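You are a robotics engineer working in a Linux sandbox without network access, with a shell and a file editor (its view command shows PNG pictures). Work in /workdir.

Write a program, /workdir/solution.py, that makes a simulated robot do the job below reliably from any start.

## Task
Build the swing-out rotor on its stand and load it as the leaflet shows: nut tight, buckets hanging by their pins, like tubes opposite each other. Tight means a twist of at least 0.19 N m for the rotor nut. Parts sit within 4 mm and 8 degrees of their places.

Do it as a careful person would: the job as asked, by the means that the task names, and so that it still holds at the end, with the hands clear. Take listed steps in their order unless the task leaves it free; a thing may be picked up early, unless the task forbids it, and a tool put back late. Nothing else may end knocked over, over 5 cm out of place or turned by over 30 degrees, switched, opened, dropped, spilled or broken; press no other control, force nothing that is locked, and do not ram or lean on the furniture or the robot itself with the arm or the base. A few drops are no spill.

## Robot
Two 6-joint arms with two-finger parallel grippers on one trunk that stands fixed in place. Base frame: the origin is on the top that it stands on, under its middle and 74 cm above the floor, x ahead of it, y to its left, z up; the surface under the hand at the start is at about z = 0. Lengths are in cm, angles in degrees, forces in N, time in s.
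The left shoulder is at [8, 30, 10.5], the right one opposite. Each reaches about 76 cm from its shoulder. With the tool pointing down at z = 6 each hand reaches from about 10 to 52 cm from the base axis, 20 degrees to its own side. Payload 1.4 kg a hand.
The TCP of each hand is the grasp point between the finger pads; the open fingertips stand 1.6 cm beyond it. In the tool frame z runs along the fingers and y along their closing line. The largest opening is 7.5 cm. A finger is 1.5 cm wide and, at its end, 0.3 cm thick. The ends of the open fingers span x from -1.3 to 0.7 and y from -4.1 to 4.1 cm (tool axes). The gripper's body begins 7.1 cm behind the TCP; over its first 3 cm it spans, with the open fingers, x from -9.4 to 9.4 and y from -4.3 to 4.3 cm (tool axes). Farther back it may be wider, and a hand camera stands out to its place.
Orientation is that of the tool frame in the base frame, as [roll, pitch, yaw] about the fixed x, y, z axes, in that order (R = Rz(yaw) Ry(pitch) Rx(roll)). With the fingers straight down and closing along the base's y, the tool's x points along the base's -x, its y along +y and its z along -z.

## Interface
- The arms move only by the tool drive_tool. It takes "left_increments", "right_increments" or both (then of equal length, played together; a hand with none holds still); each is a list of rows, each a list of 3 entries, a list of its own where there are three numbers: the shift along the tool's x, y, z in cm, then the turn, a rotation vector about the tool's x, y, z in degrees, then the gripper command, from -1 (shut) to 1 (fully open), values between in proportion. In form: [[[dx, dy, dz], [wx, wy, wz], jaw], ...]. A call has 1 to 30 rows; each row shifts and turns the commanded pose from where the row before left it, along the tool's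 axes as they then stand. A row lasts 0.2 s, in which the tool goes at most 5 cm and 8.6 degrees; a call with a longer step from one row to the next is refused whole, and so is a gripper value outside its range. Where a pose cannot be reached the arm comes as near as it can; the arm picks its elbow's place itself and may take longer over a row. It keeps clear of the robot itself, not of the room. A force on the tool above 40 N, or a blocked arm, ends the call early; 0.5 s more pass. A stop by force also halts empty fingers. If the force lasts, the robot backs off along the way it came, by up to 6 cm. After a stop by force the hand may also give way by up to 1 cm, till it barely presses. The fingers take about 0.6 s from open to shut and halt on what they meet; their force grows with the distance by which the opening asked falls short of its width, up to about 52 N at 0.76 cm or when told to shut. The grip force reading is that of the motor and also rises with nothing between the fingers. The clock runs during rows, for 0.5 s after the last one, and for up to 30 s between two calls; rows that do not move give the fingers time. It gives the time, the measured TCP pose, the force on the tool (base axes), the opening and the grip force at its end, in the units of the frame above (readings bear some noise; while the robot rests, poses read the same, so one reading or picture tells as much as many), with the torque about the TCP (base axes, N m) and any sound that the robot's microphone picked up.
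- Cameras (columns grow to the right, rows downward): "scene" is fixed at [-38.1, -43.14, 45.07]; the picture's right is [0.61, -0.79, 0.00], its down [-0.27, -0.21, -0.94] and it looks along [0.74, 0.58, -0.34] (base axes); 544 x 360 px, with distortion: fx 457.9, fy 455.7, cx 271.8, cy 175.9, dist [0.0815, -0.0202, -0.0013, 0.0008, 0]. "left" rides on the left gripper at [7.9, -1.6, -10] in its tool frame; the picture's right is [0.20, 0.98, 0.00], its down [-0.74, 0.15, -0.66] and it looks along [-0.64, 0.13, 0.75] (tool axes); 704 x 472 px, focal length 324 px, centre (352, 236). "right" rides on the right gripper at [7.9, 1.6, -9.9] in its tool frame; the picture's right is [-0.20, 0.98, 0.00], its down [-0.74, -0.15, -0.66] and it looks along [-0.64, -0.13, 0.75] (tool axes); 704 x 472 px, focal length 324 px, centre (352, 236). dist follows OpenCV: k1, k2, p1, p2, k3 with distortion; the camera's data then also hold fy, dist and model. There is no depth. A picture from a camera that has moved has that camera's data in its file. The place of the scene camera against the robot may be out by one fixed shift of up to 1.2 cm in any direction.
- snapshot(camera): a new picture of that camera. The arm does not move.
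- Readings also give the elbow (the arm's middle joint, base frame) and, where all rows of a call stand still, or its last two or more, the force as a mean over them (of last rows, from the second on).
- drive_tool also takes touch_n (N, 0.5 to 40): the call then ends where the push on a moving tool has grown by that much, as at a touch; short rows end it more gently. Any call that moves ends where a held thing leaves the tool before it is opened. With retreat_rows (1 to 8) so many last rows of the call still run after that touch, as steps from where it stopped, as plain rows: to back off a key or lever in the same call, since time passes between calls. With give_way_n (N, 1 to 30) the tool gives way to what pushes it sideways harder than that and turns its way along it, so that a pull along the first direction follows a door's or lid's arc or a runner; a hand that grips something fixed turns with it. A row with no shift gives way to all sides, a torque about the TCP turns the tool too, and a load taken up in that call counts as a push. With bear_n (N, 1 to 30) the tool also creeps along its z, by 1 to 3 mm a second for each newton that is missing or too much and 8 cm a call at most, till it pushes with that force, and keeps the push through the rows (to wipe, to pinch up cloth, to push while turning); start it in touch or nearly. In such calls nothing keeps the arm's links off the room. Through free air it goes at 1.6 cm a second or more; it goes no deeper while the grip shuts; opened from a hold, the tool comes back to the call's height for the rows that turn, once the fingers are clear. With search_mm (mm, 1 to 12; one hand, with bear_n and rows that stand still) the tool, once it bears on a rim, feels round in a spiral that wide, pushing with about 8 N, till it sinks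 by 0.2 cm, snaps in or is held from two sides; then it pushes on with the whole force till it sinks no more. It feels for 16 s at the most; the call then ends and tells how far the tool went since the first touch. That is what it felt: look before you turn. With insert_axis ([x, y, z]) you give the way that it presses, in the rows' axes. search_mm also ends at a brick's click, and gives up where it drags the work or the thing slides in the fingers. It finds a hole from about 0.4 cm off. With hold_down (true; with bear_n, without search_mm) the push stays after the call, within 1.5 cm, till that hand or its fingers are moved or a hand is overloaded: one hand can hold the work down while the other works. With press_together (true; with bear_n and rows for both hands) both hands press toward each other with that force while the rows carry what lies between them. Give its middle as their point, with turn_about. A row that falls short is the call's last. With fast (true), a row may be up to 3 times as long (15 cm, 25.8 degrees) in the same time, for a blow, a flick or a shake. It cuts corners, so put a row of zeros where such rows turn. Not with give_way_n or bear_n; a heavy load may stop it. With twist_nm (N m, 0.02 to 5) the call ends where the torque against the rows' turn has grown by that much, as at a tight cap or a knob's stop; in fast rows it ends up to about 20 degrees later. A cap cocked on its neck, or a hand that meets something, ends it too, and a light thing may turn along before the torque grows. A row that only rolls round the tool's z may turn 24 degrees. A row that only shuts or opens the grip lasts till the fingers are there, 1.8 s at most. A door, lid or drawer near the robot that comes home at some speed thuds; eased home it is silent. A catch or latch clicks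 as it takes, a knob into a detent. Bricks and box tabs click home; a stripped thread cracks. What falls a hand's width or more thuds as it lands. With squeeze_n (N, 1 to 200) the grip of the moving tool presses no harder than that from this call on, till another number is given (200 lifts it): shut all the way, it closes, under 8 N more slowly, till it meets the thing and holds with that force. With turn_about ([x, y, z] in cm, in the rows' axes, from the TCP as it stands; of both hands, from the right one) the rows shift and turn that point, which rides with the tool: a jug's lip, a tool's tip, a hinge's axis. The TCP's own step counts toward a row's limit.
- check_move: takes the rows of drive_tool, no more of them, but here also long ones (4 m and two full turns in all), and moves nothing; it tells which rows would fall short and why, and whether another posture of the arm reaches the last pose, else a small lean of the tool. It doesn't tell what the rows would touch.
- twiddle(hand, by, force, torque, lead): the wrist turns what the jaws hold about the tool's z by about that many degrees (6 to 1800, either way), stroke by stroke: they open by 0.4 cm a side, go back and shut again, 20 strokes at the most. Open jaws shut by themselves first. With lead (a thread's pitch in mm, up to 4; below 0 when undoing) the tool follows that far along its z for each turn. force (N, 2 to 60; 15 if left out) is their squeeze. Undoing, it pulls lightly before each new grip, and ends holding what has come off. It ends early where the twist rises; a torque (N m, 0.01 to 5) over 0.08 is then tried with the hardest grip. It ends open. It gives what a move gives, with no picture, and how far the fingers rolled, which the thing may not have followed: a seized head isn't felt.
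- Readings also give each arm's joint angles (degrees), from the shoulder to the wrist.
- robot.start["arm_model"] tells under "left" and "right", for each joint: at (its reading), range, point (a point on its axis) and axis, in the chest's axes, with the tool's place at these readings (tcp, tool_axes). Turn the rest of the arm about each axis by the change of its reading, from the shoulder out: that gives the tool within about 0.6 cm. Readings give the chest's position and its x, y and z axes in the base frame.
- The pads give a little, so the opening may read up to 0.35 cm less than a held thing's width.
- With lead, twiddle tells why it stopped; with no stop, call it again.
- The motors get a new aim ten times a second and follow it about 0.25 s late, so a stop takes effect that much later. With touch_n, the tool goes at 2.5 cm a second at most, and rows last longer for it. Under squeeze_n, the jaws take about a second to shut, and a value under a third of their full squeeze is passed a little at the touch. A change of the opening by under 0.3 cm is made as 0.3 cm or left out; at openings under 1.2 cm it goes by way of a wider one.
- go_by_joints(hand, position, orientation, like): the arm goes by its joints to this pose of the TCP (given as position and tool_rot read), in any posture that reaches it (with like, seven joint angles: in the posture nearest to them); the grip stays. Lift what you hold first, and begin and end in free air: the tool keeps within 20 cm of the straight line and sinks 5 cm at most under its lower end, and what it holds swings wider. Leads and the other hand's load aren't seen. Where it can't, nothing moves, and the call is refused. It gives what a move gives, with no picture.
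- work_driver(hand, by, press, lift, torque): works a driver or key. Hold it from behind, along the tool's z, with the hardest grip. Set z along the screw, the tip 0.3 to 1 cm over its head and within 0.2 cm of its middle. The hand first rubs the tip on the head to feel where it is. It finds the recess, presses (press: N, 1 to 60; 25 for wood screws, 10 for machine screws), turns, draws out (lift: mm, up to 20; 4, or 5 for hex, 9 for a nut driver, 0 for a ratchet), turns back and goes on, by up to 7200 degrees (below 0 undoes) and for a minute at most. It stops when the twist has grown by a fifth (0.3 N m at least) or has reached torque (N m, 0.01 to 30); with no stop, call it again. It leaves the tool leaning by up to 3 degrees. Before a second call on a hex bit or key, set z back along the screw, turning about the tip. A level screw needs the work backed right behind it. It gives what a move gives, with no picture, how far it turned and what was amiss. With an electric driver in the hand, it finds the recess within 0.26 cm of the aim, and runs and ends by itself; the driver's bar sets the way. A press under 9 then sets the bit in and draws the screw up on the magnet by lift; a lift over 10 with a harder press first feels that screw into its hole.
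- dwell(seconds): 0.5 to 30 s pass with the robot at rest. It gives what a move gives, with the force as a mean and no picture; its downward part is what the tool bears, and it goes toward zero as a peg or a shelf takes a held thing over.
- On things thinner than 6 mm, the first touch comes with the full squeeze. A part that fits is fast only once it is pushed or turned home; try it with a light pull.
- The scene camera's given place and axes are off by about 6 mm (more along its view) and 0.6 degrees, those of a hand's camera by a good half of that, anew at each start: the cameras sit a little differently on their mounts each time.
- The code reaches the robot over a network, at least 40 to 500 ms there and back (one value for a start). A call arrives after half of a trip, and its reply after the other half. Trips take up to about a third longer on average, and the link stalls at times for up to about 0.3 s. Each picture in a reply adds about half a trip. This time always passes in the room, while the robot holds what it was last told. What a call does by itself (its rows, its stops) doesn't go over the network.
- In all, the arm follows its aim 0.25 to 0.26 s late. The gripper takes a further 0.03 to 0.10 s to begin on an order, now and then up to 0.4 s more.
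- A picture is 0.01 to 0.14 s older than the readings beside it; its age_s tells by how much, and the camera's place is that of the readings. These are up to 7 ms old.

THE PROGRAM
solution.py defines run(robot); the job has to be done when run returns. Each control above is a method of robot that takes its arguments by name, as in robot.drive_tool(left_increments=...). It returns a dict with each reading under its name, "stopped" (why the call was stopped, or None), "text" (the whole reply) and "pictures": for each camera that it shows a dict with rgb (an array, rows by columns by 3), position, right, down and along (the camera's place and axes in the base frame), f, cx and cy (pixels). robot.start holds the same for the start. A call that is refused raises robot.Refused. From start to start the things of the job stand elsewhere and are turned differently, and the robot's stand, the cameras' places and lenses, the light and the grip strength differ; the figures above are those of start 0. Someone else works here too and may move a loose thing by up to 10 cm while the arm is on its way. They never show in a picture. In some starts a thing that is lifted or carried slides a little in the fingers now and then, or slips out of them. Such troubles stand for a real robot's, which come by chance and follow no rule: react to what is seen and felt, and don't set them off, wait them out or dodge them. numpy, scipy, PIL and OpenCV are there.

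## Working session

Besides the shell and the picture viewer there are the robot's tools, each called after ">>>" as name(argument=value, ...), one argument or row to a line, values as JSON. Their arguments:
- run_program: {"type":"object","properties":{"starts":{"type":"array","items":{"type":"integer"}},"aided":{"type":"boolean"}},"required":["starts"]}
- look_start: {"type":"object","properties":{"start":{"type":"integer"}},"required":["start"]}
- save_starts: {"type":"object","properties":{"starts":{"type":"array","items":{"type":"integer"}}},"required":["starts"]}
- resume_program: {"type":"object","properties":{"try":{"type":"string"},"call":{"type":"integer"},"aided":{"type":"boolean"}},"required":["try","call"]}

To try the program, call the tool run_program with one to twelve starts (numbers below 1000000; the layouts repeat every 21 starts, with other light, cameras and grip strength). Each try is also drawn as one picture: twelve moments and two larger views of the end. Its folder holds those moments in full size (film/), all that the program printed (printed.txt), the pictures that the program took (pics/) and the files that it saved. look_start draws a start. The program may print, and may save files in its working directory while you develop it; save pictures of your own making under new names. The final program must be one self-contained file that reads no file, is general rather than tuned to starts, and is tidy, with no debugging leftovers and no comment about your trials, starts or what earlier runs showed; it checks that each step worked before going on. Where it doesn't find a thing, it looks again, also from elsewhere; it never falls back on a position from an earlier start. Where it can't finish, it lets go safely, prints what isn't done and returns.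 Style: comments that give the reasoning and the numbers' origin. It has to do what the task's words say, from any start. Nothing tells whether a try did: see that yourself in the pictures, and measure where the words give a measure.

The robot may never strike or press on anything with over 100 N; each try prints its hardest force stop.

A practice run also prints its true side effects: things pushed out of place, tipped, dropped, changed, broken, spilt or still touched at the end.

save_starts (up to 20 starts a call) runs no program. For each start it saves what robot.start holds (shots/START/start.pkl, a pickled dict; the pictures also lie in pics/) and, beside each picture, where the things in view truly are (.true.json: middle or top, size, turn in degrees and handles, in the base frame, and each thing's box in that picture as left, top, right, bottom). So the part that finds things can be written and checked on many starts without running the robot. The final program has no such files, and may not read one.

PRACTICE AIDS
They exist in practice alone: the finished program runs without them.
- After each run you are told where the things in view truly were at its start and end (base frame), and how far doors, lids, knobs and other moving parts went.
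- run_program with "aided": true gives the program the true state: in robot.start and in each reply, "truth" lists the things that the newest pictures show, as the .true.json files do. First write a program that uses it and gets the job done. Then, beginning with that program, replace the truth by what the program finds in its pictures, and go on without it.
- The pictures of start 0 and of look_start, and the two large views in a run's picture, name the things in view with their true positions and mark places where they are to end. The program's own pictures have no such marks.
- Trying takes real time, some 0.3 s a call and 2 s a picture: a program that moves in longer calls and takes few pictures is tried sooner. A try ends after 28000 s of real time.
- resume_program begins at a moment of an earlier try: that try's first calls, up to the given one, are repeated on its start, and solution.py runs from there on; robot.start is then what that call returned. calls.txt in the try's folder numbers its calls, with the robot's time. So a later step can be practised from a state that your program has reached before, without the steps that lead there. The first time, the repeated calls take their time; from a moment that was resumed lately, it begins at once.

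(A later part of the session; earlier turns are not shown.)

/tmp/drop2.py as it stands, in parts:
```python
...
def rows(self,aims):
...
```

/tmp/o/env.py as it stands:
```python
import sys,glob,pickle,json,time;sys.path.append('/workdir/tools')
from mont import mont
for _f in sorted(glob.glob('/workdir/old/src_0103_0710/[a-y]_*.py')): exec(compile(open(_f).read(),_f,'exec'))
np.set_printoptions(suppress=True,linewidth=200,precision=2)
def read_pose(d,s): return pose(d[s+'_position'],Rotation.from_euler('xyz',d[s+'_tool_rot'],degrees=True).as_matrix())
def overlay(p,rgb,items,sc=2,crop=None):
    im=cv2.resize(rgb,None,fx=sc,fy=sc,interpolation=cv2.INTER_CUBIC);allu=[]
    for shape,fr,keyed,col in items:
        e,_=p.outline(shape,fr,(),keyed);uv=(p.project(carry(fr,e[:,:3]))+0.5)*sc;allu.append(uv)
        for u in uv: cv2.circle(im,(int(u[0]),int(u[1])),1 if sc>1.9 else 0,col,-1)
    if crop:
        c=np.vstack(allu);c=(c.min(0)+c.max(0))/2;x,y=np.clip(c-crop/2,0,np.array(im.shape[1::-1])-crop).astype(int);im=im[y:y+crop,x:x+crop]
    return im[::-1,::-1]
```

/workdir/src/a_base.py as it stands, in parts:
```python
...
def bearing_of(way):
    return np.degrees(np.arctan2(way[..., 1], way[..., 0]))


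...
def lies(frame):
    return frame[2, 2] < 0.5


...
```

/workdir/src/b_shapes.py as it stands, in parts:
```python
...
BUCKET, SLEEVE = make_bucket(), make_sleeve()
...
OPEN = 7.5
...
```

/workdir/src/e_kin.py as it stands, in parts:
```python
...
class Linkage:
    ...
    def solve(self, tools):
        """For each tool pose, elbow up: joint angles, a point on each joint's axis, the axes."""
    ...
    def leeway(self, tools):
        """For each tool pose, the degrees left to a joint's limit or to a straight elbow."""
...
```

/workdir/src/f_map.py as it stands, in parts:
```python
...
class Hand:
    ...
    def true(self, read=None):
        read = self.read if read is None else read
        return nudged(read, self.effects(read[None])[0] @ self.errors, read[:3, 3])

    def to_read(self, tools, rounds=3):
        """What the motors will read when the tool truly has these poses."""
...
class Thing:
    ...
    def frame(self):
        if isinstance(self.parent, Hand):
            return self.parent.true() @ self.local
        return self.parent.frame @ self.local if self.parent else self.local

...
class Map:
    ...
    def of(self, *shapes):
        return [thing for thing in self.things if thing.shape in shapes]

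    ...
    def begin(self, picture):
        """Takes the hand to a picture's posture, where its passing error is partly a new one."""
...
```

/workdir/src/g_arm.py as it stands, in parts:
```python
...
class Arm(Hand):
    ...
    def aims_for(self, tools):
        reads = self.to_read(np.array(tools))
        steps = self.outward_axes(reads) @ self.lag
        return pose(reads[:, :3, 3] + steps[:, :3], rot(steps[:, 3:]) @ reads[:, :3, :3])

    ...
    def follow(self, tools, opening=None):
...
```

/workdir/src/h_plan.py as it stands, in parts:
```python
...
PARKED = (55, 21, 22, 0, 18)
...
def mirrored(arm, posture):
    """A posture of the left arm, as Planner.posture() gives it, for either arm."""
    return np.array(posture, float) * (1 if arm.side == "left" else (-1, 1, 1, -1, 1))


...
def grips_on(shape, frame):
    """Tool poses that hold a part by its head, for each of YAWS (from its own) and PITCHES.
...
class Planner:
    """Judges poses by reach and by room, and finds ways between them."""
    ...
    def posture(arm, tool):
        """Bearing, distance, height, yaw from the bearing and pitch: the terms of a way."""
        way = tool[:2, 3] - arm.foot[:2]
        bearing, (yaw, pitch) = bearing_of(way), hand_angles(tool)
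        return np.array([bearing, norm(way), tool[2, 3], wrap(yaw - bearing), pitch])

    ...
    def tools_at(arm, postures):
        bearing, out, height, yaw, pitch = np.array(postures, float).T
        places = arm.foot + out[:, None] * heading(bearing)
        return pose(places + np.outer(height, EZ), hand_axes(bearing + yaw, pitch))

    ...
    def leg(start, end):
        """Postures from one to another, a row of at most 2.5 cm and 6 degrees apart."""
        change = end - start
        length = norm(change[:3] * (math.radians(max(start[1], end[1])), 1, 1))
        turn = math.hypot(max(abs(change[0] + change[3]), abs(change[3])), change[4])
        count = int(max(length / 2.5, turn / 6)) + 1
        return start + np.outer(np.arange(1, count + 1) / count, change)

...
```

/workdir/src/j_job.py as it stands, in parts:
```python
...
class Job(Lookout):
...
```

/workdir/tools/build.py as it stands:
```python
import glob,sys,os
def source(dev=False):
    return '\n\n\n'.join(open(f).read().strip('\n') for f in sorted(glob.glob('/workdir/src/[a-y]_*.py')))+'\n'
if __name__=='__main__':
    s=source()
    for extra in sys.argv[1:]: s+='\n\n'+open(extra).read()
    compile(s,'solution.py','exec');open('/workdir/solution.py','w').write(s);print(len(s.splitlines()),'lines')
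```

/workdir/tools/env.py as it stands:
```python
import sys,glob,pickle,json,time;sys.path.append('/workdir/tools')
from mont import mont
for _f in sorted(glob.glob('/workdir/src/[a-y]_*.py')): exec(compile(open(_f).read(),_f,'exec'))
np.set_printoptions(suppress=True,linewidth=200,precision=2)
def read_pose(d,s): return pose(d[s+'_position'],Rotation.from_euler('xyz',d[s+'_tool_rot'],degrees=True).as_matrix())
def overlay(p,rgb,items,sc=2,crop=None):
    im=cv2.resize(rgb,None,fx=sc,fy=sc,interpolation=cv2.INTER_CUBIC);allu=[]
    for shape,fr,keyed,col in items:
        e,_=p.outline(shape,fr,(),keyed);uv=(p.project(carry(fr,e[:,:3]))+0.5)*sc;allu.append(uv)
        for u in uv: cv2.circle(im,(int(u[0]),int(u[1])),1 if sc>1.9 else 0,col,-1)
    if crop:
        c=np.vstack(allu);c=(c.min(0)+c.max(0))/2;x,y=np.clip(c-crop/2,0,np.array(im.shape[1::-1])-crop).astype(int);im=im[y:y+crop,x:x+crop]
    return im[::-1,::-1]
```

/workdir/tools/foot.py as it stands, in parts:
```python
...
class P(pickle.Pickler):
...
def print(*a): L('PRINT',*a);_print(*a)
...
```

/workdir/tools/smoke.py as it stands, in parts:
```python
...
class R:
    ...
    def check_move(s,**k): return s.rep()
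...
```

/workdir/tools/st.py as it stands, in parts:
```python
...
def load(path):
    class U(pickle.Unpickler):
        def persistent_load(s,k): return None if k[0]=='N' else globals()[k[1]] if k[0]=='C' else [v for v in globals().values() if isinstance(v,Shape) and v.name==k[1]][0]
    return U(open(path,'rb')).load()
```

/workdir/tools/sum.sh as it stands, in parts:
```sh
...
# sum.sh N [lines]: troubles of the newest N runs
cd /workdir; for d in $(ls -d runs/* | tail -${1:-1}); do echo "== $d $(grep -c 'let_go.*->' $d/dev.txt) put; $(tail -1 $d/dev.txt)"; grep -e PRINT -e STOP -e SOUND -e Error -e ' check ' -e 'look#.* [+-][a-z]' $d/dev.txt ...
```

>>> run_program(
  starts=[202,210,211,212,213,214,215],
)

```text
start 202: the program ran to its end; ended at 2064 s after 885 calls; force stops 0; side effects: none; picture: runs/039_start202/film.png
truly, at the start (base frame, cm): rotor stand middle [36.8, 11.1, 6.3], turned -173.0 degrees; rotor middle [24.9, 31.8, 1.3], turned -92.0 degrees; thick washer middle [51.0, 3.5, 0.4], turned -105.0 degrees; swing bucket middle [8.8, 49.9, 4.0], turned -64.0 degrees; tube sleeve middle [13.8, -14.2, 4.3], turned 133.0 degrees; yellow tube middle [39.8, -3.3, 6.6], turned -71.0 degrees; swing bucket middle [42.1, 60.1, 4.0], turned 137.0 degrees; tube sleeve middle [55.6, -18.9, 4.3], turned -68.0 degrees; red tube middle [44.2, -15.7, 6.6], turned -71.0 degrees; swing bucket middle [41.0, 43.7, 4.0], turned -100.0 degrees; tube sleeve middle [12.2, -1.8, 4.3], turned 99.0 degrees; yellow tube middle [41.2, -7.4, 6.6], turned -71.0 degrees; swing bucket middle [49.6, 27.0, 4.0], turned 7.0 degrees; tube sleeve middle [34.0, -24.5, 4.3], turned -38.0 degrees; red tube middle [42.7, -11.6, 6.6], turned -71.0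 degrees; rotor nut middle [22.4, -1.4, 0.9], turned -26.0 degrees
truly, at the end (base frame, cm): rotor stand middle [36.8, 11.1, 6.3], turned -173.0 degrees; rotor middle [36.8, 11.1, 9.1], turned -176.0 degrees; thick washer middle [36.7, 11.1, 10.8], turned -53.0 degrees; swing bucket middle [43.1, 11.6, 6.7], turned -175.0 degrees; tube sleeve middle [37.1, 4.7, 7.8], turned 167.0 degrees; yellow tube middle [43.0, 11.7, 10.1], turned -51.0 degrees; swing bucket middle [30.4, 10.7, 6.7], turned 4.0 degrees; tube sleeve middle [30.4, 10.8, 7.8], turned -22.0 degrees; red tube middle [36.5, 17.5, 10.1], turned -46.0 degrees; swing bucket middle [37.2, 4.7, 6.7], turned 94.0 degrees; tube sleeve middle [43.1, 11.6, 7.8], turned 150.0 degrees; yellow tube middle [30.4, 10.8, 10.1], turned -60.0 degrees; swing bucket middle [36.4, 17.5, 6.7], turned -85.0 degrees; tube sleeve middle [36.4, 17.5, 7.8], turned 40.0 degrees; red tube middle [37.1, 4.7, 10.1], turned -46.0 degrees; rotor nut middle [36.8, 11.1, 12.1], turned -13.0 degrees
The rotor is built and loaded.

start 210: the program ran to its end; ended at 1891 s after 952 calls; force stops 0; side effects: none; picture: runs/039_start210/film.png
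truly, at the start (base frame, cm): rotor stand middle [35.1, 18.9, 6.3], turned -13.0 degrees; collar middle [33.8, 2.3, 0.6], turned -135.0 degrees; rotor middle [20.4, 39.6, 1.3], turned 86.0 degrees; thick washer middle [24.2, 21.9, 0.4], turned -73.0 degrees; swing bucket middle [12.7, 56.7, 4.0], turned -167.0 degrees; tube sleeve middle [38.7, 30.3, 4.3], turned 139.0 degrees; yellow tube middle [46.4, -3.7, 6.6], turned -101.0 degrees; swing bucket middle [20.7, 61.7, 4.0], turned -8.0 degrees; tube sleeve middle [18.0, 9.5, 4.3], turned -111.0 degrees; red tube middle [43.9, -16.7, 6.6], turned -101.0 degrees; swing bucket middle [41.5, 46.6, 4.0], turned -25.0 degrees; tube sleeve middle [35.3, -22.6, 4.3], turned -45.0 degrees; yellow tube middle [45.6, -8.1, 6.6], turned -101.0 degrees; swing bucket middle [42.6, 37.1, 4.0], turned 100.0 degrees; tube sleeve middle [14.9, -14.1, 4.3], turned -22.0 degrees; red tube middle [44.8, -12.4, 6.6], turned -101.0 degrees
truly, at the end (base frame, cm): rotor stand middle [34.9, 15.0, 6.3], turned -50.0 degrees; rotor middle [34.9, 15.0, 9.1], turned -53.0 degrees; thick washer middle [34.9, 15.0, 10.8], turned 13.0 degrees; swing bucket middle [48.3, 12.4, 1.9], turned -37.0 degrees; tube sleeve middle [38.1, 36.4, 4.3], turned 65.0 degrees; swing bucket middle [29.8, 11.1, 6.7], turned -143.0 degrees; tube sleeve middle [32.2, -9.4, 1.6], turned 27.0 degrees; red tube middle [43.9, -16.7, 6.6], turned -101.0 degrees; swing bucket middle [31.1, 20.1, 6.7], turned -53.0 degrees; tube sleeve middle [35.3, -22.6, 4.3], turned -45.0 degrees; swing bucket middle [40.0, 18.9, 6.7], turned 37.0 degrees; tube sleeve middle [14.9, -14.1, 4.3], turned -22.0 degrees; rotor nut middle [34.9, 15.0, 12.1], turned 50.0 degrees
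the arm does not get down to the washer
the bucket has slipped out of the fingers
the sleeve has slipped out of the fingers
no free way for the left arm
the sleeve is not in its place
the sleeve is not in its place
the sleeve has slipped out of the fingers
the bucket is not where it was
the bucket is not where it was
the bucket is not where it was
the bucket is not where it was
the bucket is not where it was
the bucket is not where it was
the bucket is not where it was
the bucket is not where it was
the bucket is not where it was
the bucket is not where it was
the bucket is not where it was
Given up: too much has gone wrong. Not done: 4 x sleeve, 2 x red tube, 2 x yellow tube.

start 211: the program ran to its end; ended at 3388 s after 1337 calls; force stops 0; side effects: none; picture: runs/039_start211/film.png
truly, at the start (base frame, cm): rotor stand middle [28.1, 6.3, 6.3], turned -29.0 degrees; collar middle [40.7, 12.7, 0.6], turned 122.0 degrees; rotor middle [25.3, 26.2, 1.3], turned -72.0 degrees; thick washer middle [37.0, -42.9, 0.4], turned -68.0 degrees; swing bucket middle [29.0, 42.4, 4.0], turned -98.0 degrees; tube sleeve middle [43.1, -39.0, 4.3], turned -163.0 degrees; yellow tube middle [46.5, -7.5, 6.6], turned -82.0 degrees; swing bucket middle [46.9, 47.9, 4.0], turned -113.0 degrees; tube sleeve middle [32.9, -10.8, 4.3], turned -56.0 degrees; red tube middle [48.3, -20.6, 6.6], turned -82.0 degrees; swing bucket middle [44.2, 35.5, 4.0], turned -51.0 degrees; tube sleeve middle [24.7, -10.3, 4.3], turned -147.0 degrees; yellow tube middle [47.1, -11.9, 6.6], turned -82.0 degrees; swing bucket middle [48.6, 16.1, 4.0], turned 131.0 degrees; tube sleeve middle [12.8, -11.1, 4.3], turned -170.0 degrees; red tube middle [47.7, -16.3, 6.6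], turned -82.0 degrees
truly, at the end (base frame, cm): rotor stand middle [28.1, 6.3, 6.3], turned -30.0 degrees; collar middle [28.2, 6.3, 7.2], turned 136.0 degrees; rotor middle [28.1, 6.3, 9.1], turned -116.0 degrees; thick washer middle [28.2, 6.3, 10.8], turned -39.0 degrees; swing bucket middle [33.9, 3.4, 6.7], turned -27.0 degrees; tube sleeve middle [19.5, 12.8, 1.7], turned 63.0 degrees; yellow tube middle [46.5, -7.5, 6.6], turned -82.0 degrees; swing bucket middle [31.1, 12.0, 6.7], turned -116.0 degrees; tube sleeve middle [31.1, 12.0, 7.8], turned -53.0 degrees; red tube middle [48.3, -20.6, 6.6], turned -82.0 degrees; swing bucket middle [25.3, 0.6, 6.7], turned -116.0 degrees; tube sleeve middle [25.4, 0.6, 7.8], turned -140.0 degrees; yellow tube middle [47.1, -11.9, 6.6], turned -82.0 degrees; swing bucket middle [36.6, 19.1, 2.0], turned -8.0 degrees; tube sleeve middle [33.9, 3.4, 7.8], turned -119.0 degrees; red tube middle [47.7, -16.3, 6.6], turned -82.0 degrees
the collar has slipped out of the fingers
the collar is not in its place
the bucket has slipped out of the fingers
the bucket has slipped out of the fingers
the bucket is not where it was
the left arm was stopped: out of reach
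the left arm was stopped: out of reach
the left arm was stopped: out of reach
the arm does not get down to the bucket
the left arm was stopped: out of reach
the arm does not get down to the bucket
the left arm was stopped: out of reach
the arm does not get down to the bucket
the left arm was stopped: out of reach
the arm does not get down to the bucket
the left arm was stopped: out of reach
the arm does not get down to the bucket
the left arm was stopped: out of reach
the sleeve has slipped out of the fingers
the fingers missed the sleeve
the sleeve has slipped out of the fingers
the sleeve is not in its place
the sleeve has moved away
the sleeve has moved away
the sleeve has moved away
the sleeve has moved away
the sleeve has moved away
the sleeve has moved away
the sleeve is not in its place
the left arm was stopped: out of reach
the sleeve is not in its place
the sleeve has slipped out of the fingers
the sleeve is not in its place
the arm does not get down to the sleeve
the arm does not get down to the sleeve
the left arm was stopped: out of reach
the arm does not get down to the sleeve
Given up: too much has gone wrong. Not done: 1 x sleeve, 2 x red tube, 2 x yellow tube.

start 212: the program ran to its end; ended at 1765 s after 840 calls; force stops 0; side effects: none; picture: runs/039_start212/film.png
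truly, at the start (base frame, cm): rotor stand middle [32.7, 16.0, 6.3], turned 76.0 degrees; collar middle [21.2, 22.9, 0.6], turned -48.0 degrees; rotor middle [19.9, 36.4, 1.3], turned 92.0 degrees; thick washer middle [20.2, -15.2, 0.4], turned 114.0 degrees; swing bucket middle [3.2, 48.2, 4.0], turned -68.0 degrees; tube sleeve middle [-1.5, 10.8, 4.3], turned 116.0 degrees; yellow tube middle [36.6, 1.8, 6.6], turned -89.0 degrees; swing bucket middle [13.4, 52.6, 4.0], turned -147.0 degrees; tube sleeve middle [51.5, -7.6, 4.3], turned -73.0 degrees; red tube middle [36.9, -11.4, 6.6], turned -89.0 degrees; swing bucket middle [29.0, 50.0, 4.0], turned -60.0 degrees; yellow tube middle [36.7, -2.6, 6.6], turned -89.0 degrees; swing bucket middle [36.6, 30.1, 4.0], turned -82.0 degrees; tube sleeve middle [3.1, 18.0, 4.3], turned 8.0 degrees; red tube middle [36.8, -7.0, 6.6], turned -89.0 degrees; rotor nut middle [9.8, 0.3, 0.9], turned 118.0 degrees
truly, at the end (base frame, cm): rotor stand middle [32.7, 16.0, 6.3], turned 76.0 degrees; rotor middle [32.7, 16.0, 9.1], turned -13.0 degrees; thick washer middle [32.7, 16.0, 10.8], turned 160.0 degrees; swing bucket middle [39.0, 14.7, 6.7], turned 167.0 degrees; tube sleeve middle [34.2, 22.3, 7.8], turned -164.0 degrees; yellow tube middle [36.6, 1.7, 6.6], turned -89.0 degrees; swing bucket middle [31.4, 9.7, 6.7], turned 77.0 degrees; tube sleeve middle [64.8, -19.9, 1.6], turned 161.0 degrees; red tube middle [36.7, -11.5, 6.6], turned -89.0 degrees; swing bucket middle [26.5, 17.4, 6.7], turned 167.0 degrees; tube sleeve middle [31.3, 9.7, 7.8], turned 64.0 degrees; yellow tube middle [36.6, -2.7, 6.6], turned -89.0 degrees; swing bucket middle [34.2, 22.2, 6.7], turned -102.0 degrees; tube sleeve middle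 [39.1, 14.7, 7.8], turned 44.0 degrees; red tube middle [36.7, -7.1, 6.6], turned -89.0 degrees; rotor nut middle [32.7, 16.0, 12.1], turned 165.0 degrees
the bucket has slipped out of the fingers
the bucket is not where it was
the bucket is not in its place
the sleeve has slipped out of the fingers
no sleeve can be reached
no sleeve can be reached
no sleeve can be reached
no sleeve can be reached
no sleeve can be reached
no sleeve can be reached
no sleeve can be reached
no sleeve can be reached
no sleeve can be reached
no sleeve can be reached
no sleeve can be reached
no sleeve can be reached
no sleeve can be reached
no sleeve can be reached
no sleeve can be reached
no sleeve can be reached
no sleeve can be reached
no sleeve can be reached
no sleeve can be reached
no sleeve can be reached
Given up: too much has gone wrong. Not done: 1 x sleeve, 2 x red tube, 2 x yellow tube.

start 213: the program ran to its end; ended at 483 s after 200 calls; force stops 0; side effects: none; picture: runs/039_start213/film.png
truly, at the start (base frame, cm): rotor stand middle [31.3, 17.8, 6.3], turned 10.0 degrees; collar middle [24.9, -25.9, 0.6], turned -126.0 degrees; rotor middle [24.6, 34.9, 1.3], turned -91.0 degrees; swing bucket middle [16.1, 49.9, 4.0], turned -170.0 degrees; tube sleeve middle [28.0, 0.0, 4.3], turned 4.0 degrees; yellow tube middle [37.2, -6.7, 6.6], turned -92.0 degrees; swing bucket middle [26.9, 53.2, 4.0], turned 161.0 degrees; tube sleeve middle [15.0, 2.1, 4.3], turned 78.0 degrees; red tube middle [36.8, -19.9, 6.6], turned -92.0 degrees; swing bucket middle [41.0, 39.4, 4.0], turned -19.0 degrees; yellow tube middle [37.1, -11.1, 6.6], turned -92.0 degrees; swing bucket middle [39.5, 30.7, 4.0], turned -53.0 degrees; tube sleeve middle [36.3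, 0.1, 4.3], turned -87.0 degrees; red tube middle [36.9, -15.5, 6.6], turned -92.0 degrees; rotor nut middle [5.7, -7.6, 0.9], turned 169.0 degrees; tube holder middle [37.0, -13.3, 3.5], turned -92.0 degrees
truly, at the end (base frame, cm): rotor stand middle [31.3, 17.8, 6.3], turned 10.0 degrees; collar middle [31.3, 17.8, 7.2], turned -76.0 degrees; rotor middle [29.0, 28.2, 2.3], turned -137.0 degrees; swing bucket middle [16.1, 49.9, 4.0], turned -170.0 degrees; tube sleeve middle [28.0, 0.0, 4.3], turned 4.0 degrees; yellow tube middle [37.2, -6.7, 6.6], turned -92.0 degrees; swing bucket middle [26.9, 53.2, 4.0], turned 161.0 degrees; red tube middle [36.8, -19.9, 6.6], turned -92.0 degrees; swing bucket middle [41.0, 39.4, 4.0], turned -19.0 degrees; tube sleeve middle [18.1, -5.0, 4.3], turned -81.0 degrees; yellow tube middle [37.1, -11.1, 6.6], turned -92.0 degrees; swing bucket middle [39.5, 30.7, 4.0], turned -53.0 degrees; tube sleeve middle [36.3, 0.1, 4.3], turned -87.0 degrees; red tube middle [36.9, -15.5, 6.6], turned -92.0 degrees; rotor nut middle [5.7, -7.6, 0.9], turned 169.0 degrees; tube holder middle [37.0, -13.3, 3.5], turned -92.0 degrees
the rotor has slipped out of the fingers
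the rotor is not in its place
the rotor is not where it was
the rotor is not where it was
the rotor is not where it was
the rotor is not where it was
the rotor is not where it was
the rotor is not where it was
the rotor is not where it was
Given up: too much has gone wrong. Not done: 1 x rotor, 1 x washer, 1 x nut, 4 x bucket, 4 x sleeve, 2 x red tube, 2 x yellow tube, tightening the nut.

start 214: the program ran to its end; ended at 2074 s after 933 calls; force stops 0; side effects: none; picture: runs/039_start214/film.png
truly, at the start (base frame, cm): rotor stand middle [33.0, 8.2, 6.3], turned -2.0 degrees; collar middle [51.0, -27.4, 0.6], turned -93.0 degrees; rotor middle [22.0, 31.2, 1.3], turned 162.0 degrees; thick washer middle [20.2, -4.8, 0.4], turned -47.0 degrees; swing bucket middle [25.1, 45.9, 4.0], turned 155.0 degrees; tube sleeve middle [23.9, -11.9, 4.3], turned -96.0 degrees; yellow tube middle [45.4, -4.9, 6.6], turned -84.0 degrees; swing bucket middle [37.1, 49.8, 4.0], turned -57.0 degrees; tube sleeve middle [21.4, -24.6, 4.3], turned -102.0 degrees; red tube middle [46.8, -18.1, 6.6], turned -84.0 degrees; swing bucket middle [54.6, 36.4, 4.0], turned 44.0 degrees; tube sleeve middle [28.1, -5.7, 4.3], turned -168.0 degrees; yellow tube middle [45.9, -9.3, 6.6], turned -84.0 degrees; swing bucket middle [41.6, 31.7, 4.0], turned 136.0 degrees; tube sleeve middle [34.5, -32.6, 4.3], turned -121.0 degrees; red tube middle [46.3, -13.7, 6.6], turned -84.0 degrees
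truly, at the end (base frame, cm): rotor stand middle [24.0, 12.2, 6.3], turned -3.0 degrees; rotor middle [24.0, 12.2, 9.1], turned 84.0 degrees; thick washer middle [24.0, 12.2, 10.8], turned 49.0 degrees; swing bucket middle [30.3, 11.4, 6.7], turned 174.0 degrees; tube sleeve middle [23.2, 5.8, 7.8], turned -83.0 degrees; yellow tube middle [30.2, 11.4, 10.1], turned -62.0 degrees; swing bucket middle [24.7, 18.5, 6.7], turned -96.0 degrees; tube sleeve middle [24.7, 18.4, 7.8], turned -56.0 degrees; red tube middle [24.7, 18.4, 10.1], turned -32.0 degrees; swing bucket middle [17.6, 12.9, 6.7], turned -6.0 degrees; tube sleeve middle [30.3, 11.4, 7.8], turned -152.0 degrees; yellow tube middle [17.6, 12.9, 10.1], turned -45.0 degrees; swing bucket middle [23.2, 5.8, 6.7], turned 84.0 degrees; tube sleeve middle [17.6, 12.9, 7.8], turned -46.0 degrees; red tube middle [23.1, 5.8, 10.1], turned -22.0 degrees; rotor nut middle [24.0, 12.2, 12.1], turned 157.0 degrees
the stand's shaft is not seen
the stand's shaft is not seen
the bucket has slipped out of the fingers
the bucket is not in its place
the sleeve has slipped out of the fingers
the yellow tube has slipped out of the fingers
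the yellow tube is not where it was
The rotor is built and loaded.

start 215: the program ran to its end; ended at 1219 s after 472 calls; force stops 0; side effects: none; picture: runs/039_start215/film.png
truly, at the start (base frame, cm): rotor stand middle [33.1, 14.1, 6.3], turned 105.0 degrees; collar middle [15.0, 4.6, 0.6], turned -137.0 degrees; rotor middle [27.9, 38.3, 1.3], turned 101.0 degrees; thick washer middle [39.8, -33.3, 0.4], turned -111.0 degrees; swing bucket middle [9.6, 51.3, 4.0], turned 49.0 degrees; tube sleeve middle [30.3, -11.4, 4.3], turned -112.0 degrees; yellow tube middle [46.4, -12.5, 6.6], turned -94.0 degrees; swing bucket middle [24.7, 57.4, 4.0], turned -157.0 degrees; tube sleeve middle [23.9, -6.3, 4.3], turned 61.0 degrees; red tube middle [45.4, -25.6, 6.6], turned -94.0 degrees; swing bucket middle [53.8, 35.2, 4.0], turned -138.0 degrees; tube sleeve middle [35.0, -1.2, 4.3], turned 32.0 degrees; yellow tube middle [46.1, -16.8, 6.6], turned -94.0 degrees; swing bucket middle [43.9, 29.8, 4.0], turned -121.0 degrees; tube sleeve middle [28.3, -23.4, 4.3], turned -112.0 degrees; red tube middle [45.7, -21.2, 6.6], turned -94.0 degrees
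truly, at the end (base frame, cm): rotor stand middle [33.1, 14.1, 6.3], turned 105.0 degrees; rotor middle [33.1, 14.1, 9.1], turned 13.0 degrees; thick washer middle [37.7, -23.9, 0.4], turned -99.0 degrees; swing bucket middle [9.6, 51.3, 4.0], turned 49.0 degrees; tube sleeve middle [30.3, -11.4, 4.3], turned -112.0 degrees; yellow tube middle [46.4, -12.5, 6.6], turned -94.0 degrees; tube sleeve middle [23.9, -6.3, 4.3], turned 61.0 degrees; red tube middle [45.4, -25.6, 6.6], turned -94.0 degrees; swing bucket middle [53.8, 35.2, 4.0], turned -138.0 degrees; tube sleeve middle [35.0, -1.2, 4.3], turned 32.0 degrees; yellow tube middle [46.1, -16.8, 6.6], turned -94.0 degrees; swing bucket middle [43.9, 29.8, 4.0], turned -121.0 degrees; tube sleeve middle [28.3, -23.4, 4.3], turned -112.0 degrees; red tube middle [45.7, -21.2, 6.6], turned -94.0 degrees; rotor nut middle [19.7, -22.3, 0.9], turned 5.0 degrees; tube holder middle [45.9, -19.0, 3.5], turned -94.0 degrees
the washer has slipped out of the fingers
the washer did not sit right
the washer is not where it was
the washer is not where it was
the washer is not where it was
the fingers missed the washer
the washer is not where it was
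the washer has moved away
the washer is not where it was
the washer is not where it was
the washer is not where it was
the washer did not sit right
the washer did not sit right
the fingers missed the washer
the washer is not where it was
the washer is not where it was
the washer is not where it was
the washer is not where it was
the washer is not where it was
Given up: too much has gone wrong. Not done: 1 x nut, 4 x bucket, 4 x sleeve, 2 x red tube, 2 x yellow tube, tightening the nut.
```

```bash
cd /workdir && for s in 210 211 212 213 214 215; do echo == $s; grep -e "rig:" -e "slipped" -e 'look#.* [+][a-z]' runs/039_start$s/dev.txt | grep -v '!!' | sed 's/\(look#[0-9]* .\) .* x[0-9]* \([+-][a-z]\)/\1 \2/; s/PRINT //' | tr -s ' ' | cut -c1-140 | head -14; done
```

```text
== 210
 429 rig: lets go of bucket at [11.8 53.8 14.4]
 430 the bucket has slipped out of the fingers
 444 look#95 r +bucket[13. 55.9 -0. ]
 569 rig: lets go of sleeve at [20.9 10.2 16.2]
 570 the sleeve has slipped out of the fingers
 637 look#156 l +sleeve[41.3 31.3 1.5] +sleeve[22.5 4.6 1.5]
 734 look#188 r +sleeve[ 39.1 -24.1 1.5]
 756 look#194 l +sleeve[42.5 17.7 1.4]
 782 the sleeve has slipped out of the fingers
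 786 look#202 l +sleeve[23.6 -2.4 1.5]
 812 look#211 r +sleeve[ 34.3 -13.4 1.5]
 833 look#218 l ? +sleeve[37.9 31.3 1.5]
== 211
 64 rig: lets go of collar at [38.6 12. 11.2]
 65 the collar has slipped out of the fingers
 103 look#36 r +collar[39.5 13.9 -0. ]
 453 rig: lets go of bucket at [31.2 39. 11.4]
 454 the bucket has slipped out of the fingers
 460 look#97 r +bucket[27.5 38.4 1.8]
 480 look#103 l ? +bucket[37.1 34.1 1.8]
 490 the bucket has slipped out of the fingers
 498 look#107 l +bucket[28.1 16.1 1.8]
 812 rig: lets go of sleeve at [ 39.8 -21.5 15.1]
 813 the sleeve has slipped out of the fingers
 861 the sleeve has slipped out of the fingers
 866 look#206 r +sleeve[ 38.1 -22.4 1.5]
 950 look#231 l +sleeve[21.5 9.2 1.5]
== 212
 518 rig: lets go of bucket at [25.5 46.1 15.8]
 519 the bucket has slipped out of the fingers
 594 look#138 r +bucket[23.6 54.7 1.7]
 615 look#144 l ? +bucket[26.7 7.2 1.8]
 768 rig: lets go of sleeve at [48.5 -4.7 15.9]
 769 the sleeve has slipped out of the fingers
 785 look#188 l +sleeve[ 66.8 -14. 1.5]
 797 look#191 r +sleeve[ 67.5 -13.9 1.5]
== 213
 92 rig: lets go of rotor at [28.6 26.6 16.6]
 93 the rotor has slipped out of the fingers
 121 look#46 l +rotor[29.5 28.5 0. ]
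 129 look#49 l +rotor[29.5 28.4 0. ]
 143 look#55 l +rotor[29.5 28.4 -0. ]
 155 look#60 l +rotor[29.5 28.4 -0. ]
 167 look#65 l +rotor[29.5 28.4 -0. ]
 179 look#70 l +rotor[29.5 28.4 -0. ]
 187 look#73 l +rotor[29.6 28.1 0. ]
== 214
 497 rig: lets go of bucket at [37.3 38.8 14.2]
 498 the bucket has slipped out of the fingers
 532 look#118 l +bucket[38.8 37.9 1.7]
 618 rig: lets go of sleeve at [30. 11. 21.5]
 619 the sleeve has slipped out of the fingers
 750 rig: lets go of yellow tube at [35.8 3.2 24.7]
 751 the yellow tube has slipped out of the fingers
 755 look#180 l +yellow tube[ 29.3 -17.1 0.7] +yellow tube[ 36.6 -14.7 0.7]
 782 look#189 r +yellow tube[20.9 -3.2 0.7]
== 215
 132 rig: lets go of washer at [ 39.3 -22.5 11.9]
 133 the washer has slipped out of the fingers
```

```bash
cd /workdir && grep -n "rig:" runs/039_start215/dev.txt; awk '/rig:/{f=1} f' runs/039_start215/dev.txt | head -60 | cut -c1-200
```

```text
75: 132    PRINT rig: lets go of washer at [ 39.3 -22.5  11.9]
 132    PRINT rig: lets go of washer at [ 39.3 -22.5  11.9]
 133    SOUND heard thud
 133   bring R seat(stand [33.6 14.1 10.5]) !! the washer has slipped out of the fingers
 133  insert R seat(stand [33.6 14.1 10.5]) !! the washer has slipped out of the fingers
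 133  PRINT the washer has slipped out of the fingers
 135  recover ->  
 135  === state saved
 139    look#44 l F was q0.39 s0.60 x117
 141    look#45 l F was q0.28 s0.57 x5
 143    look#46 l F was q0.17 s0.57 x21 | *yel q0.54 s0.46 x8
 147    look#47 r F was q0.27 s0.54 x17
 152    look#48 l T was q0.82 s0.61 x104 | *was q0.97 s0.59 x9 | *yel q0.75 s0.84 x2
 152   inspect washer[33.8 14.8 11.2] 2 -> (())  2.9s
 152   plan washer[33.8 14.8 11.2] seat(stand [33.6 14.1 10.5]) -> (4.93,L,(30,3),seat(stand [33.6 14.1 10.5])) 
 154    look#49 l T was q0.16 s0.98 x1 | *was q0.53 s0.98 x19
 154   pick L washer[32.6 14.6 11.7] (30,3) -> False gap 4.46 posture [-29.  32.  15.  -1.   6.]
 154  check washer[32.6 14.6 11.7] !! the washer did not sit right
 154  PRINT the washer did not sit right
 156  recover ->  
 156  === state saved
 158    look#50 l T *rot q0.78 s0.78 x7 | was q0.50 s0.96 x8 | *was q0.53 s0.97 x1
 160    look#51 l F was q0.32 s0.97 x8
 162    look#52 l T was q0.17 s0.95 x12 | *was q0.63 s0.96 x14
 162   inspect washer[32.8 15.8 11.7] 2 -> ((),()) 
 162   plan washer[32.8 15.8 11.7] seat(stand [33.6 14.  10.5]) -> (6.10,L,(28,3),seat(stand [33.6 14.  10.5])) 
 164    look#53 l F was q0.20 s0.97 x3
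 164   pick L washer[32.8 15.8 11.7] (28,3) !! the washer is not where it was
 164  check washer[32.8 15.8 11.7] !! the washer is not where it was
 164  PRINT the washer is not where it was
 166  recover ->  
 166  === state saved
 168    look#54 l F was q0.21 s0.98 x1
 170    look#55 l F was q0.30 s0.98 x15
 172    look#56 l T was q0.32 s0.98 x22 | *was q0.66 s0.98 x9
 176    look#57 r F was q0.07 s0.97 x1
 180    look#58 l T was q0.18 s1.00 x2 | *was q0.64 s1.00 x9
 180   inspect washer[33.  16.3 11.9] 2 -> ((),())  3.0s
 180   plan washer[33.  16.3 11.9] seat(stand [33.6 14.  10.5]) -> (6.09,L,(33,3),seat(stand [33.6 14.  10.5])) 
 182    look#59 l F was q0.13 s1.00 x9
 182   pick L washer[33.  16.3 11.9] (33,3) !! the washer is not where it was
 182  check washer[33.  16.3 11.9] !! the washer is not where it was
 182  PRINT the washer is not where it was
 184  recover ->  
 184  === state saved
 186    look#60 l F was q0.15 s1.00 x1
 188    look#61 l F was q0.13 s1.00 x8
 190    look#62 l T was q0.63 s1.00 x20 | *was q0.65 s1.00 x1
 194    look#63 r F was q0.07 s0.93 x2
 198    look#64 l F was q0.18 s1.00 x7
 198   inspect washer[32.8 16.2 12.1] 2 -> (())  3.3s
 198   plan washer[32.8 16.2 12.1] seat(stand [33.6 14.  10.5]) -> (5.36,L,(1,3),seat(stand [33.6 14.  10.5])) 
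 200    look#65 l F was q0.17 s1.00 x10
 200   pick L washer[32.8 16.2 12.1] (1,3) !! the washer is not where it was
 200  check washer[32.8 16.2 12.1] !! the washer is not where it was
 200  PRINT the washer is not where it was
 202  recover ->  
 202  === state saved
 204    look#66 l F was q0.16 s1.00 x6
 206    look#67 l F was q0.09 s1.00 x0
 208    look#68 l T was q0.47 s1.00 x14 | *was q0.64 s1.00 x0
```

```bash
cd /workdir && for f in runs/0[0-3]*/dev.txt; do if ! grep -q "rig:" $f; then grep -B7 "PRINT the .* has slipped" $f | grep -e STOP -e " pick " -e SOUND | sed "s#^#$(dirname $f | cut -c6-) #; s/; the commanded pose is now the measured one//" | tr -s ' ' | cut -c1-170; fi; done | head -70
```

```text
031_start56 493 pick L bucket[35.4 62.2 4.1] (34,4) -> True gap 3.89 posture [ 48. 43. 12. -44. 13.]
031_start56 494 STOP stopped in row 6 (left hand): the held thing left the tool [0.02, 0.02, -0.02] [1.7, 2.6, 1.4] gap 1.94 []
032_start63 63 STOP stopped in row 9 (left hand): the held thing left the tool [-0.03, -0.01, -0.01] [-0.5, 0.4, -0.6] gap 0.0 []
032_start63 63 pick L collar[33.7 2.6 5.5] (2,3) !! the collar has slipped out of the fingers
034_start92 121 pick R washer[ 41.2 -18.8 8.7] (29,2) -> True gap 2.90 posture [ 18. 37. 10. -89. -0.]
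034_start92 123 SOUND heard thud
034_start92 123 STOP stopped in row 6 (right hand): the held thing left the tool [-0.02, 0.03, -0.03] [-0.2, 0.4, 0.7] gap 0.0 []
034_start97 614 STOP stopped in row 6 (right hand): the held thing left the tool [0.04, -0.05, -0.03] [-0.4, -0.1, -0.5] gap 1.5 []
034_start97 614 pick R sleeve[ 34.3 -24.7 3. ] (1,2) !! the sleeve has slipped out of the fingers
034_start98 1151 pick L sleeve[19.3 14.2 1.9] (3,4) -> True gap 3.50 posture [-50. 20. 11. -2. 11.]
034_start98 1152 STOP stopped in row 4 (left hand): the held thing left the tool [0.02, 0.0, 0.01] [0.1, -0.7, 0.3] gap 0.0 []
035_start114 537 pick L bucket[46.7 43.4 4. ] (34,4) -> True gap 3.89 posture [18. 43. 12. 62. 12.]
035_start114 538 SOUND heard thud
035_start114 538 STOP stopped in row 9 (left hand): the held thing left the tool [-0.03, -0.01, -0.03] [0.5, 0.3, 0.0] gap 0.0 []
035_start115 470 pick L bucket[42.3 45.2 3. ] (21,5) -> True gap 3.95 posture [ 23. 39. 11. -73. 18.]
035_start115 471 STOP stopped in row 6 (left hand): the held thing left the tool [-0.01, 0.01, -0.05] [1.3, 1.0, 1.3] gap 0.67 []
037_start114 573 STOP stopped in row 6 (left hand): the held thing left the tool [0.05, 0.05, 0.1] [1.4, -1.0, -0.5] gap 1.01 []
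037_start114 573 pick L bucket[36.1 35.8 3.4] (16,4) !! the bucket has slipped out of the fingers
```

```bash
cd /workdir && grep -c "rig:" runs/*/dev.txt | grep -v ":0" | tr '\n' ' '; echo; for f in runs/*/dev.txt; do grep -B3 -A2 "left the tool" $f | grep -e STOP -e " pick " -e SOUND | sed "s#^#$(dirname $f | cut -c6-) #; s/; the commanded pose is now the measured one//; s/: the held thing left the tool.*gap/ gap/" | tr -s ' ' | cut -c1-150; done | grep -v -e 031_ -e 032_start63 -e 034_start9[278] -e 037_ | head -50
```

```text
runs/033_start61/dev.txt:3 runs/033_start64/dev.txt:3 runs/033_start65/dev.txt:7 runs/039_start210/dev.txt:2 runs/039_start211/dev.txt:3 runs/039_start212/dev.txt:2 runs/039_start213/dev.txt:1 runs/039_start214/dev.txt:3 runs/039_start215/dev.txt:1 
019_start0 354 STOP stopped in row 27 (left hand) gap: 0.5 left_grip_force: 0.1 left_joint angles: [26.5, 8.7, 0.0, 93.5, 76.4, 77.6, -85.9] left_elbo
021_start0 337 STOP stopped in row 15 (left hand) gap 0.0
021_start0 351 STOP stopped in row 13 (left hand) gap 0.72
021_start0 358 STOP stopped in row 12 (left hand) gap 0.0
021_start0 372 STOP stopped in row 11 (left hand) gap 0.0
021_start0 379 STOP stopped in row 11 (left hand) gap 0.0
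021_start0 393 STOP stopped in row 11 (left hand) gap 0.0
021_start0 400 STOP stopped in row 14 (left hand) gap 0.0
021_start0 448 STOP stopped in row 14 (left hand) gap 0.0
021_start0 475 STOP stopped in row 15 (left hand) gap 0.0
021_start0 501 STOP stopped in row 11 (left hand) gap 0.0
030_start49 261 SOUND heard thud
030_start49 261 STOP stopped in row 21 (left hand) gap 0.0
030_start51 649 STOP stopped in row 6 (right hand) gap 2.63
030_start51 649 pick R sleeve[ 40.5 -20.6 2.4] (8,9) !! the right arm was stopped: stopped in row 6 (right hand): the held thing left the tool
035_start111 399 STOP stopped in row 6 (left hand) gap 2.34 []
035_start111 399 pick L bucket[20.6 56. 3.3] (1,4) !! the left arm was stopped: stopped in row 6 (left hand): the held thing left the tool
035_start111 683 STOP stopped in row 5 (left hand) gap 2.05 []
035_start111 683 pick L sleeve[24.1 6.8 1.8] (33,5) !! the left arm was stopped: stopped in row 5 (left hand): the held thing left the tool
035_start111 697 STOP stopped in row 5 (left hand) gap 2.05 []
035_start111 697 pick L sleeve[23.5 6.8 1.7] (23,5) !! the left arm was stopped: stopped in row 5 (left hand): the held thing left the tool
035_start114 537 pick L bucket[46.7 43.4 4. ] (34,4) -> True gap 3.89 posture [18. 43. 12. 62. 12.]
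035_start114 538 SOUND heard thud
035_start114 538 STOP stopped in row 9 (left hand) gap 0.0 []
035_start115 470 pick L bucket[42.3 45.2 3. ] (21,5) -> True gap 3.95 posture [ 23. 39. 11. -73. 18.]
035_start115 471 STOP stopped in row 6 (left hand) gap 0.67 []
035_start121 582 STOP stopped in row 5 (left hand) gap 2.05 []
035_start121 582 pick L sleeve[48.9 3.5 3. ] (32,7) !! the left arm was stopped: stopped in row 5 (left hand): the held thing left the tool
035_start98 468 STOP stopped in row 6 (left hand) gap 2.7 []
035_start98 468 pick L bucket[35.8 62. 4.2] (34,4) !! the left arm was stopped: stopped in row 6 (left hand): the held thing left the tool
039_start210 781 pick L sleeve[41.6 16.2 4.5] (27,5) -> True gap 3.70 posture [-21. 36. 13. -2. 17.] 3.3s
039_start210 782 STOP stopped in row 8 (left hand) gap 1.73 []
039_start211 489 pick L bucket[37. 34.1 6. ] (0,2) -> True gap 3.93 posture [ -7. 33. 7. -74. -31.]
039_start211 490 STOP stopped in row 21 (left hand) gap 1.94 []
039_start211 860 pick L sleeve[22.5 10.5 5. ] (20,5) -> True gap 3.83 posture [-49. 25. 14. -51. 18.] 4.2s
039_start211 861 STOP stopped in row 7 (left hand) gap 0.65 []
039_start211 1248 STOP stopped in row 5 (left hand) gap 1.53 []
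039_start211 1248 pick L sleeve[38.2 32.2 1.8] (4,5) !! the sleeve has slipped out of the fingers
```

```bash
cd /workdir && awk '$1>=489 && $1<=640' runs/039_start211/dev.txt | grep -v -e "state saved" -e "recover" -e "arrive" | tr -s ' ' | cut -c1-330 | head -50
```

```text
 489 pick L bucket[37. 34.1 6. ] (0,2) -> True gap 3.93 posture [ -7. 33. 7. -74. -31.]
 490 STOP stopped in row 21 (left hand): the held thing left the tool; the commanded pose is now the measured one [-0.06, -0.09, 0.01] [0.9, -1.0, -1.3] gap 1.94 []
 490 bring L seat(table [34. 20. 0.]) !! the bucket has slipped out of the fingers
 490 insert L seat(table [34. 20. 0.]) !! the bucket has slipped out of the fingers
 490 PRINT the bucket has slipped out of the fingers
 492 search (bucket) -> True 
 492 plan bucket[34. 20. 0.] seat(rotor [33.8 3.1 2.8]) -> (5.57,L,(1,5),seat(rotor [33.8 3.1 2.8])) 
 494 look#106 l F buc q0.05 s1.00 x54 | *yel q0.72 s0.70 x9 -bucket[34. 20. 0.]
 494 pick L bucket[34. 20. 0.] (1,5) !! the bucket is not where it was
 494 PRINT the bucket is not where it was
 498 look#107 l +bucket[28.1 16.1 1.8]
 498 search (bucket) -> True 
 498 plan bucket[28.1 16.1 1.8] seat(rotor [33.8 3.1 2.8]) -> (-2.75,L,(0,0),seat(rotor [33.8 3.1 2.8])) 
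 500 look#108 l T buc q0.77 s1.00 x14 | *buc q0.79 s1.00 x1
 501 STOP out of reach [0.03, 0.09, 0.01] [2.3, 0.6, 1.8] gap 7.02 ["left hand out of reach, approached as far as the arm can: row 2 (row 2: the arm would meet the robot's body; short by 1.5 cm and 0.0 degrees)"]
 501 pick L bucket[28. 15.9 1.7] (0,0) !! the left arm was stopped: out of reach
 501 PRINT the left arm was stopped: out of reach
 503 search (bucket) -> True 
 503 plan bucket[28. 15.9 1.7] seat(rotor [33.8 3.1 2.8]) -> (-5.76,L,(0,0),seat(rotor [33.8 3.1 2.8])) 
 505 look#109 l T buc q0.79 s1.00 x2
 506 STOP out of reach [0.05, 0.03, 0.01] [-0.5, -0.9, 1.9] gap 7.02 ["left hand out of reach, approached as far as the arm can: row 2 (row 2: the arm would meet the robot's body; short by 1.6 cm and 0.0 degrees)"]
 506 pick L bucket[28. 15.9 1.7] (0,0) !! the left arm was stopped: out of reach
 506 PRINT the left arm was stopped: out of reach
 508 search (bucket) -> True 
 508 plan bucket[28. 15.9 1.7] seat(rotor [33.8 3.1 2.8]) -> (-8.76,L,(0,0),seat(rotor [33.8 3.1 2.8])) 
 510 look#110 l T buc q0.80 s1.00 x0
 511 STOP out of reach [0.05, 0.05, 0.0] [-1.8, 0.7, 1.9] gap 7.02 ["left hand out of reach, approached as far as the arm can: row 2 (row 2: the arm would meet the robot's body; short by 1.5 cm and 0.0 degrees)"]
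 511 pick L bucket[28. 15.9 1.7] (0,0) !! the left arm was stopped: out of reach
 511 PRINT the left arm was stopped: out of reach
 513 search (bucket) -> True 
 513 plan bucket[28. 15.9 1.7] seat(rotor [33.8 3.1 2.8]) -> (-11.07,L,(0,4),seat(rotor [33.8 3.1 2.8])) 
 515 look#111 l T buc q0.89 s1.00 x3
 517 look#112 l T buc q0.86 s1.00 x4
 518 pick L bucket[28. 15.9 1.7] (0,4) !! the arm does not get down to the bucket
 518 PRINT the arm does not get down to the bucket
 520 search (bucket) -> True 
 520 plan bucket[28. 15.9 1.7] seat(rotor [33.8 3.1 2.8]) -> (-12.96,L,(0,0),seat(rotor [33.8 3.1 2.8])) 
 522 look#113 l T buc q0.75 s1.00 x1
 523 STOP out of reach [0.04, 0.05, -0.04] [0.7, 0.4, 0.9] gap 7.02 ["left hand out of reach, approached as far as the arm can: row 2 (row 2: the arm would meet the robot's body; short by 1.8 cm and 0.0 degrees)"]
 523 pick L bucket[28. 15.9 1.7] (0,0) !! the left arm was stopped: out of reach
 523 PRINT the left arm was stopped: out of reach
 525 search (bucket) -> True 
 525 plan bucket[28. 15.9 1.7] seat(rotor [33.8 3.1 2.8]) -> (-15.29,L,(0,4),seat(rotor [33.8 3.1 2.8])) 
 527 look#114 l T buc q0.86 s1.00 x1
 529 look#115 l T buc q0.84 s1.00 x2
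 530 pick L bucket[28. 15.9 1.8] (0,4) !! the arm does not get down to the bucket
 530 PRINT the arm does not get down to the bucket
 532 search (bucket) -> True 
 532 plan bucket[28. 15.9 1.8] seat(rotor [33.8 3.1 2.8]) -> (-17.15,L,(0,0),seat(rotor [33.8 3.1 2.8])) 
 534 look#116 l T buc q0.80 s1.00 x1
```

```bash
cd /workdir && cat tools/st.py; grep -h "STOP out of reach" runs/*/dev.txt | sed 's/.*can: //' | sed 's/[0-9.]\+/N/g' | cut -c1-110 | sort | uniq -c | sort -rn | head; cat > /tmp/q.py <<'EOF'
exec(open('/workdir/tools/st.py').read())
J=load('/workdir/runs/039_start211/state0503.pkl')
arm=J.arms[0];print(arm.foot,J.arms[1].foot, J.arms[1].true()[:3,3])
t=[t for t in J.world.of(BUCKET) if lies(t.frame)][0];print(t.place,bearing_of(t.frame[:3,2]))
for g in [(0,0),(0,4)]:
    T=grips_on(BUCKET,t.frame)[g];print(Planner.posture(arm,T),'cam',(T@arm.eye.mount)[:3,3]);print(arm.linkage.solve(T[None])[1][0].round(1), arm.linkage.solve(T[None])[0]); print('read',arm.to_read(T[None])[0][:3,3], arm.aims_for([T])[0][:3,3])
EOF
python3 /tmp/q.py
```

```text
exec(open('/workdir/tools/env.py').read())
def load(path):
    class U(pickle.Unpickler):
        def persistent_load(s,k): return None if k[0]=='N' else globals()[k[1]] if k[0]=='C' else [v for v in globals().values() if isinstance(v,Shape) and v.name==k[1]][0]
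    return U(open(path,'rb')).load()
     27 row N (row N: the arm would meet the robot's body; short by N cm and N degrees)"]
     19 row N (row N: joint N at its end (N is at the shoulder); short by N cm and N degrees)']
      2 row N (row N: the arm can't take that pose from this posture; short by N cm and N degrees)"]
[ 6.   29.99  0.  ] [  6.   -30.01   0.  ] [ 18.31 -47.38  22.64]
[28.03 15.92  1.72] -179.86334979103503
[ -45.07   19.9     2.76 -134.79  -42.  ] cam [19.33 17.15 15.44]
[[ 6.  30.  10.5]
 [ 6.  28.  10.5]
 [ 6.1 34.9 36. ]
 [ 5.6 15.7 19.6]
 [ 5.7 15.9 12.2]
 [ 5.7 15.9 12.2]] [[ 91.41 -15.05 159.38  37.07 131.98 -87.91]]
read [20.66 16.29  2.64] [20.58 16.44  2.21]
[ -44.33   20.15    2.91 -135.53  -18.  ] cam [24.91 17.16 14.79]
[[ 6.  30.  10.5]
 [ 6.7 28.1 10.5]
 [ 2.9 38.5 34.5]
 [10.8 16.6 24.7]
 [11.1 15.9 17.4]
 [11.1 15.9 17.4]] [[  70.14  -24.83  151.25   47.33  106.91 -110.65]]
read [20.69 16.42  2.67] [20.61 16.57  2.25]
```

```bash
cd /workdir && cat > /tmp/probe.py <<'EOF'
import pickle
def run(robot):
    J=Job(robot);P=J.planner;rng=np.random.default_rng(1);out=[]
    for arm in J.arms:
        arm.begin();here=P.posture(arm,arm.read)
        way=[here,(here[0],here[1],16,here[3],8),(here[0],24,19,0,12),mirrored(arm,PARKED)]
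        arm.follow(P.tools_at(arm,np.vstack([P.leg(*np.array(p)) for p in zip(way,way[1:])])),OPEN)
    for n in range(1500):
        arm=J.arms[n%4==3]
        while True:
            end=mirrored(arm,(rng.uniform(-110,80),rng.uniform(8,30) if rng.random()<.7 else rng.uniform(25,60),rng.uniform(1.5,10) if rng.random()<.7 else rng.uniform(8,30),rng.uniform(-150,150),rng.uniform(-45,70)))
            mid=end.copy();mid[0]*=.6;mid[1]=np.clip(end[1]+rng.uniform(0,12),20,36);mid[2]=max(end[2],rng.uniform(5,18));mid[3]*=rng.uniform(.5,1)
            a=mirrored(arm,PARKED);ps=np.r_[np.linspace(a,mid,9)[1:],np.linspace(mid,end,23)[1:]];T=P.tools_at(arm,ps)
            if arm.linkage.leeway(T).min()>1: break
        try: r=robot.check_move(**arm.rows(list(T)))
        except robot.Refused as e: continue
        out.append((arm.side,T,r['text']))
    pickle.dump((robot.start,[a.read for a in J.arms],out),open('probe.pkl','wb'))
    print(len(out))
EOF
python3 tools/build.py /tmp/probe.py
```

```text
2584 lines
```

>>> resume_program(
  try="039_start211",
  call=0,
)

```text
refused: call: 1 to 1337 in that try
```

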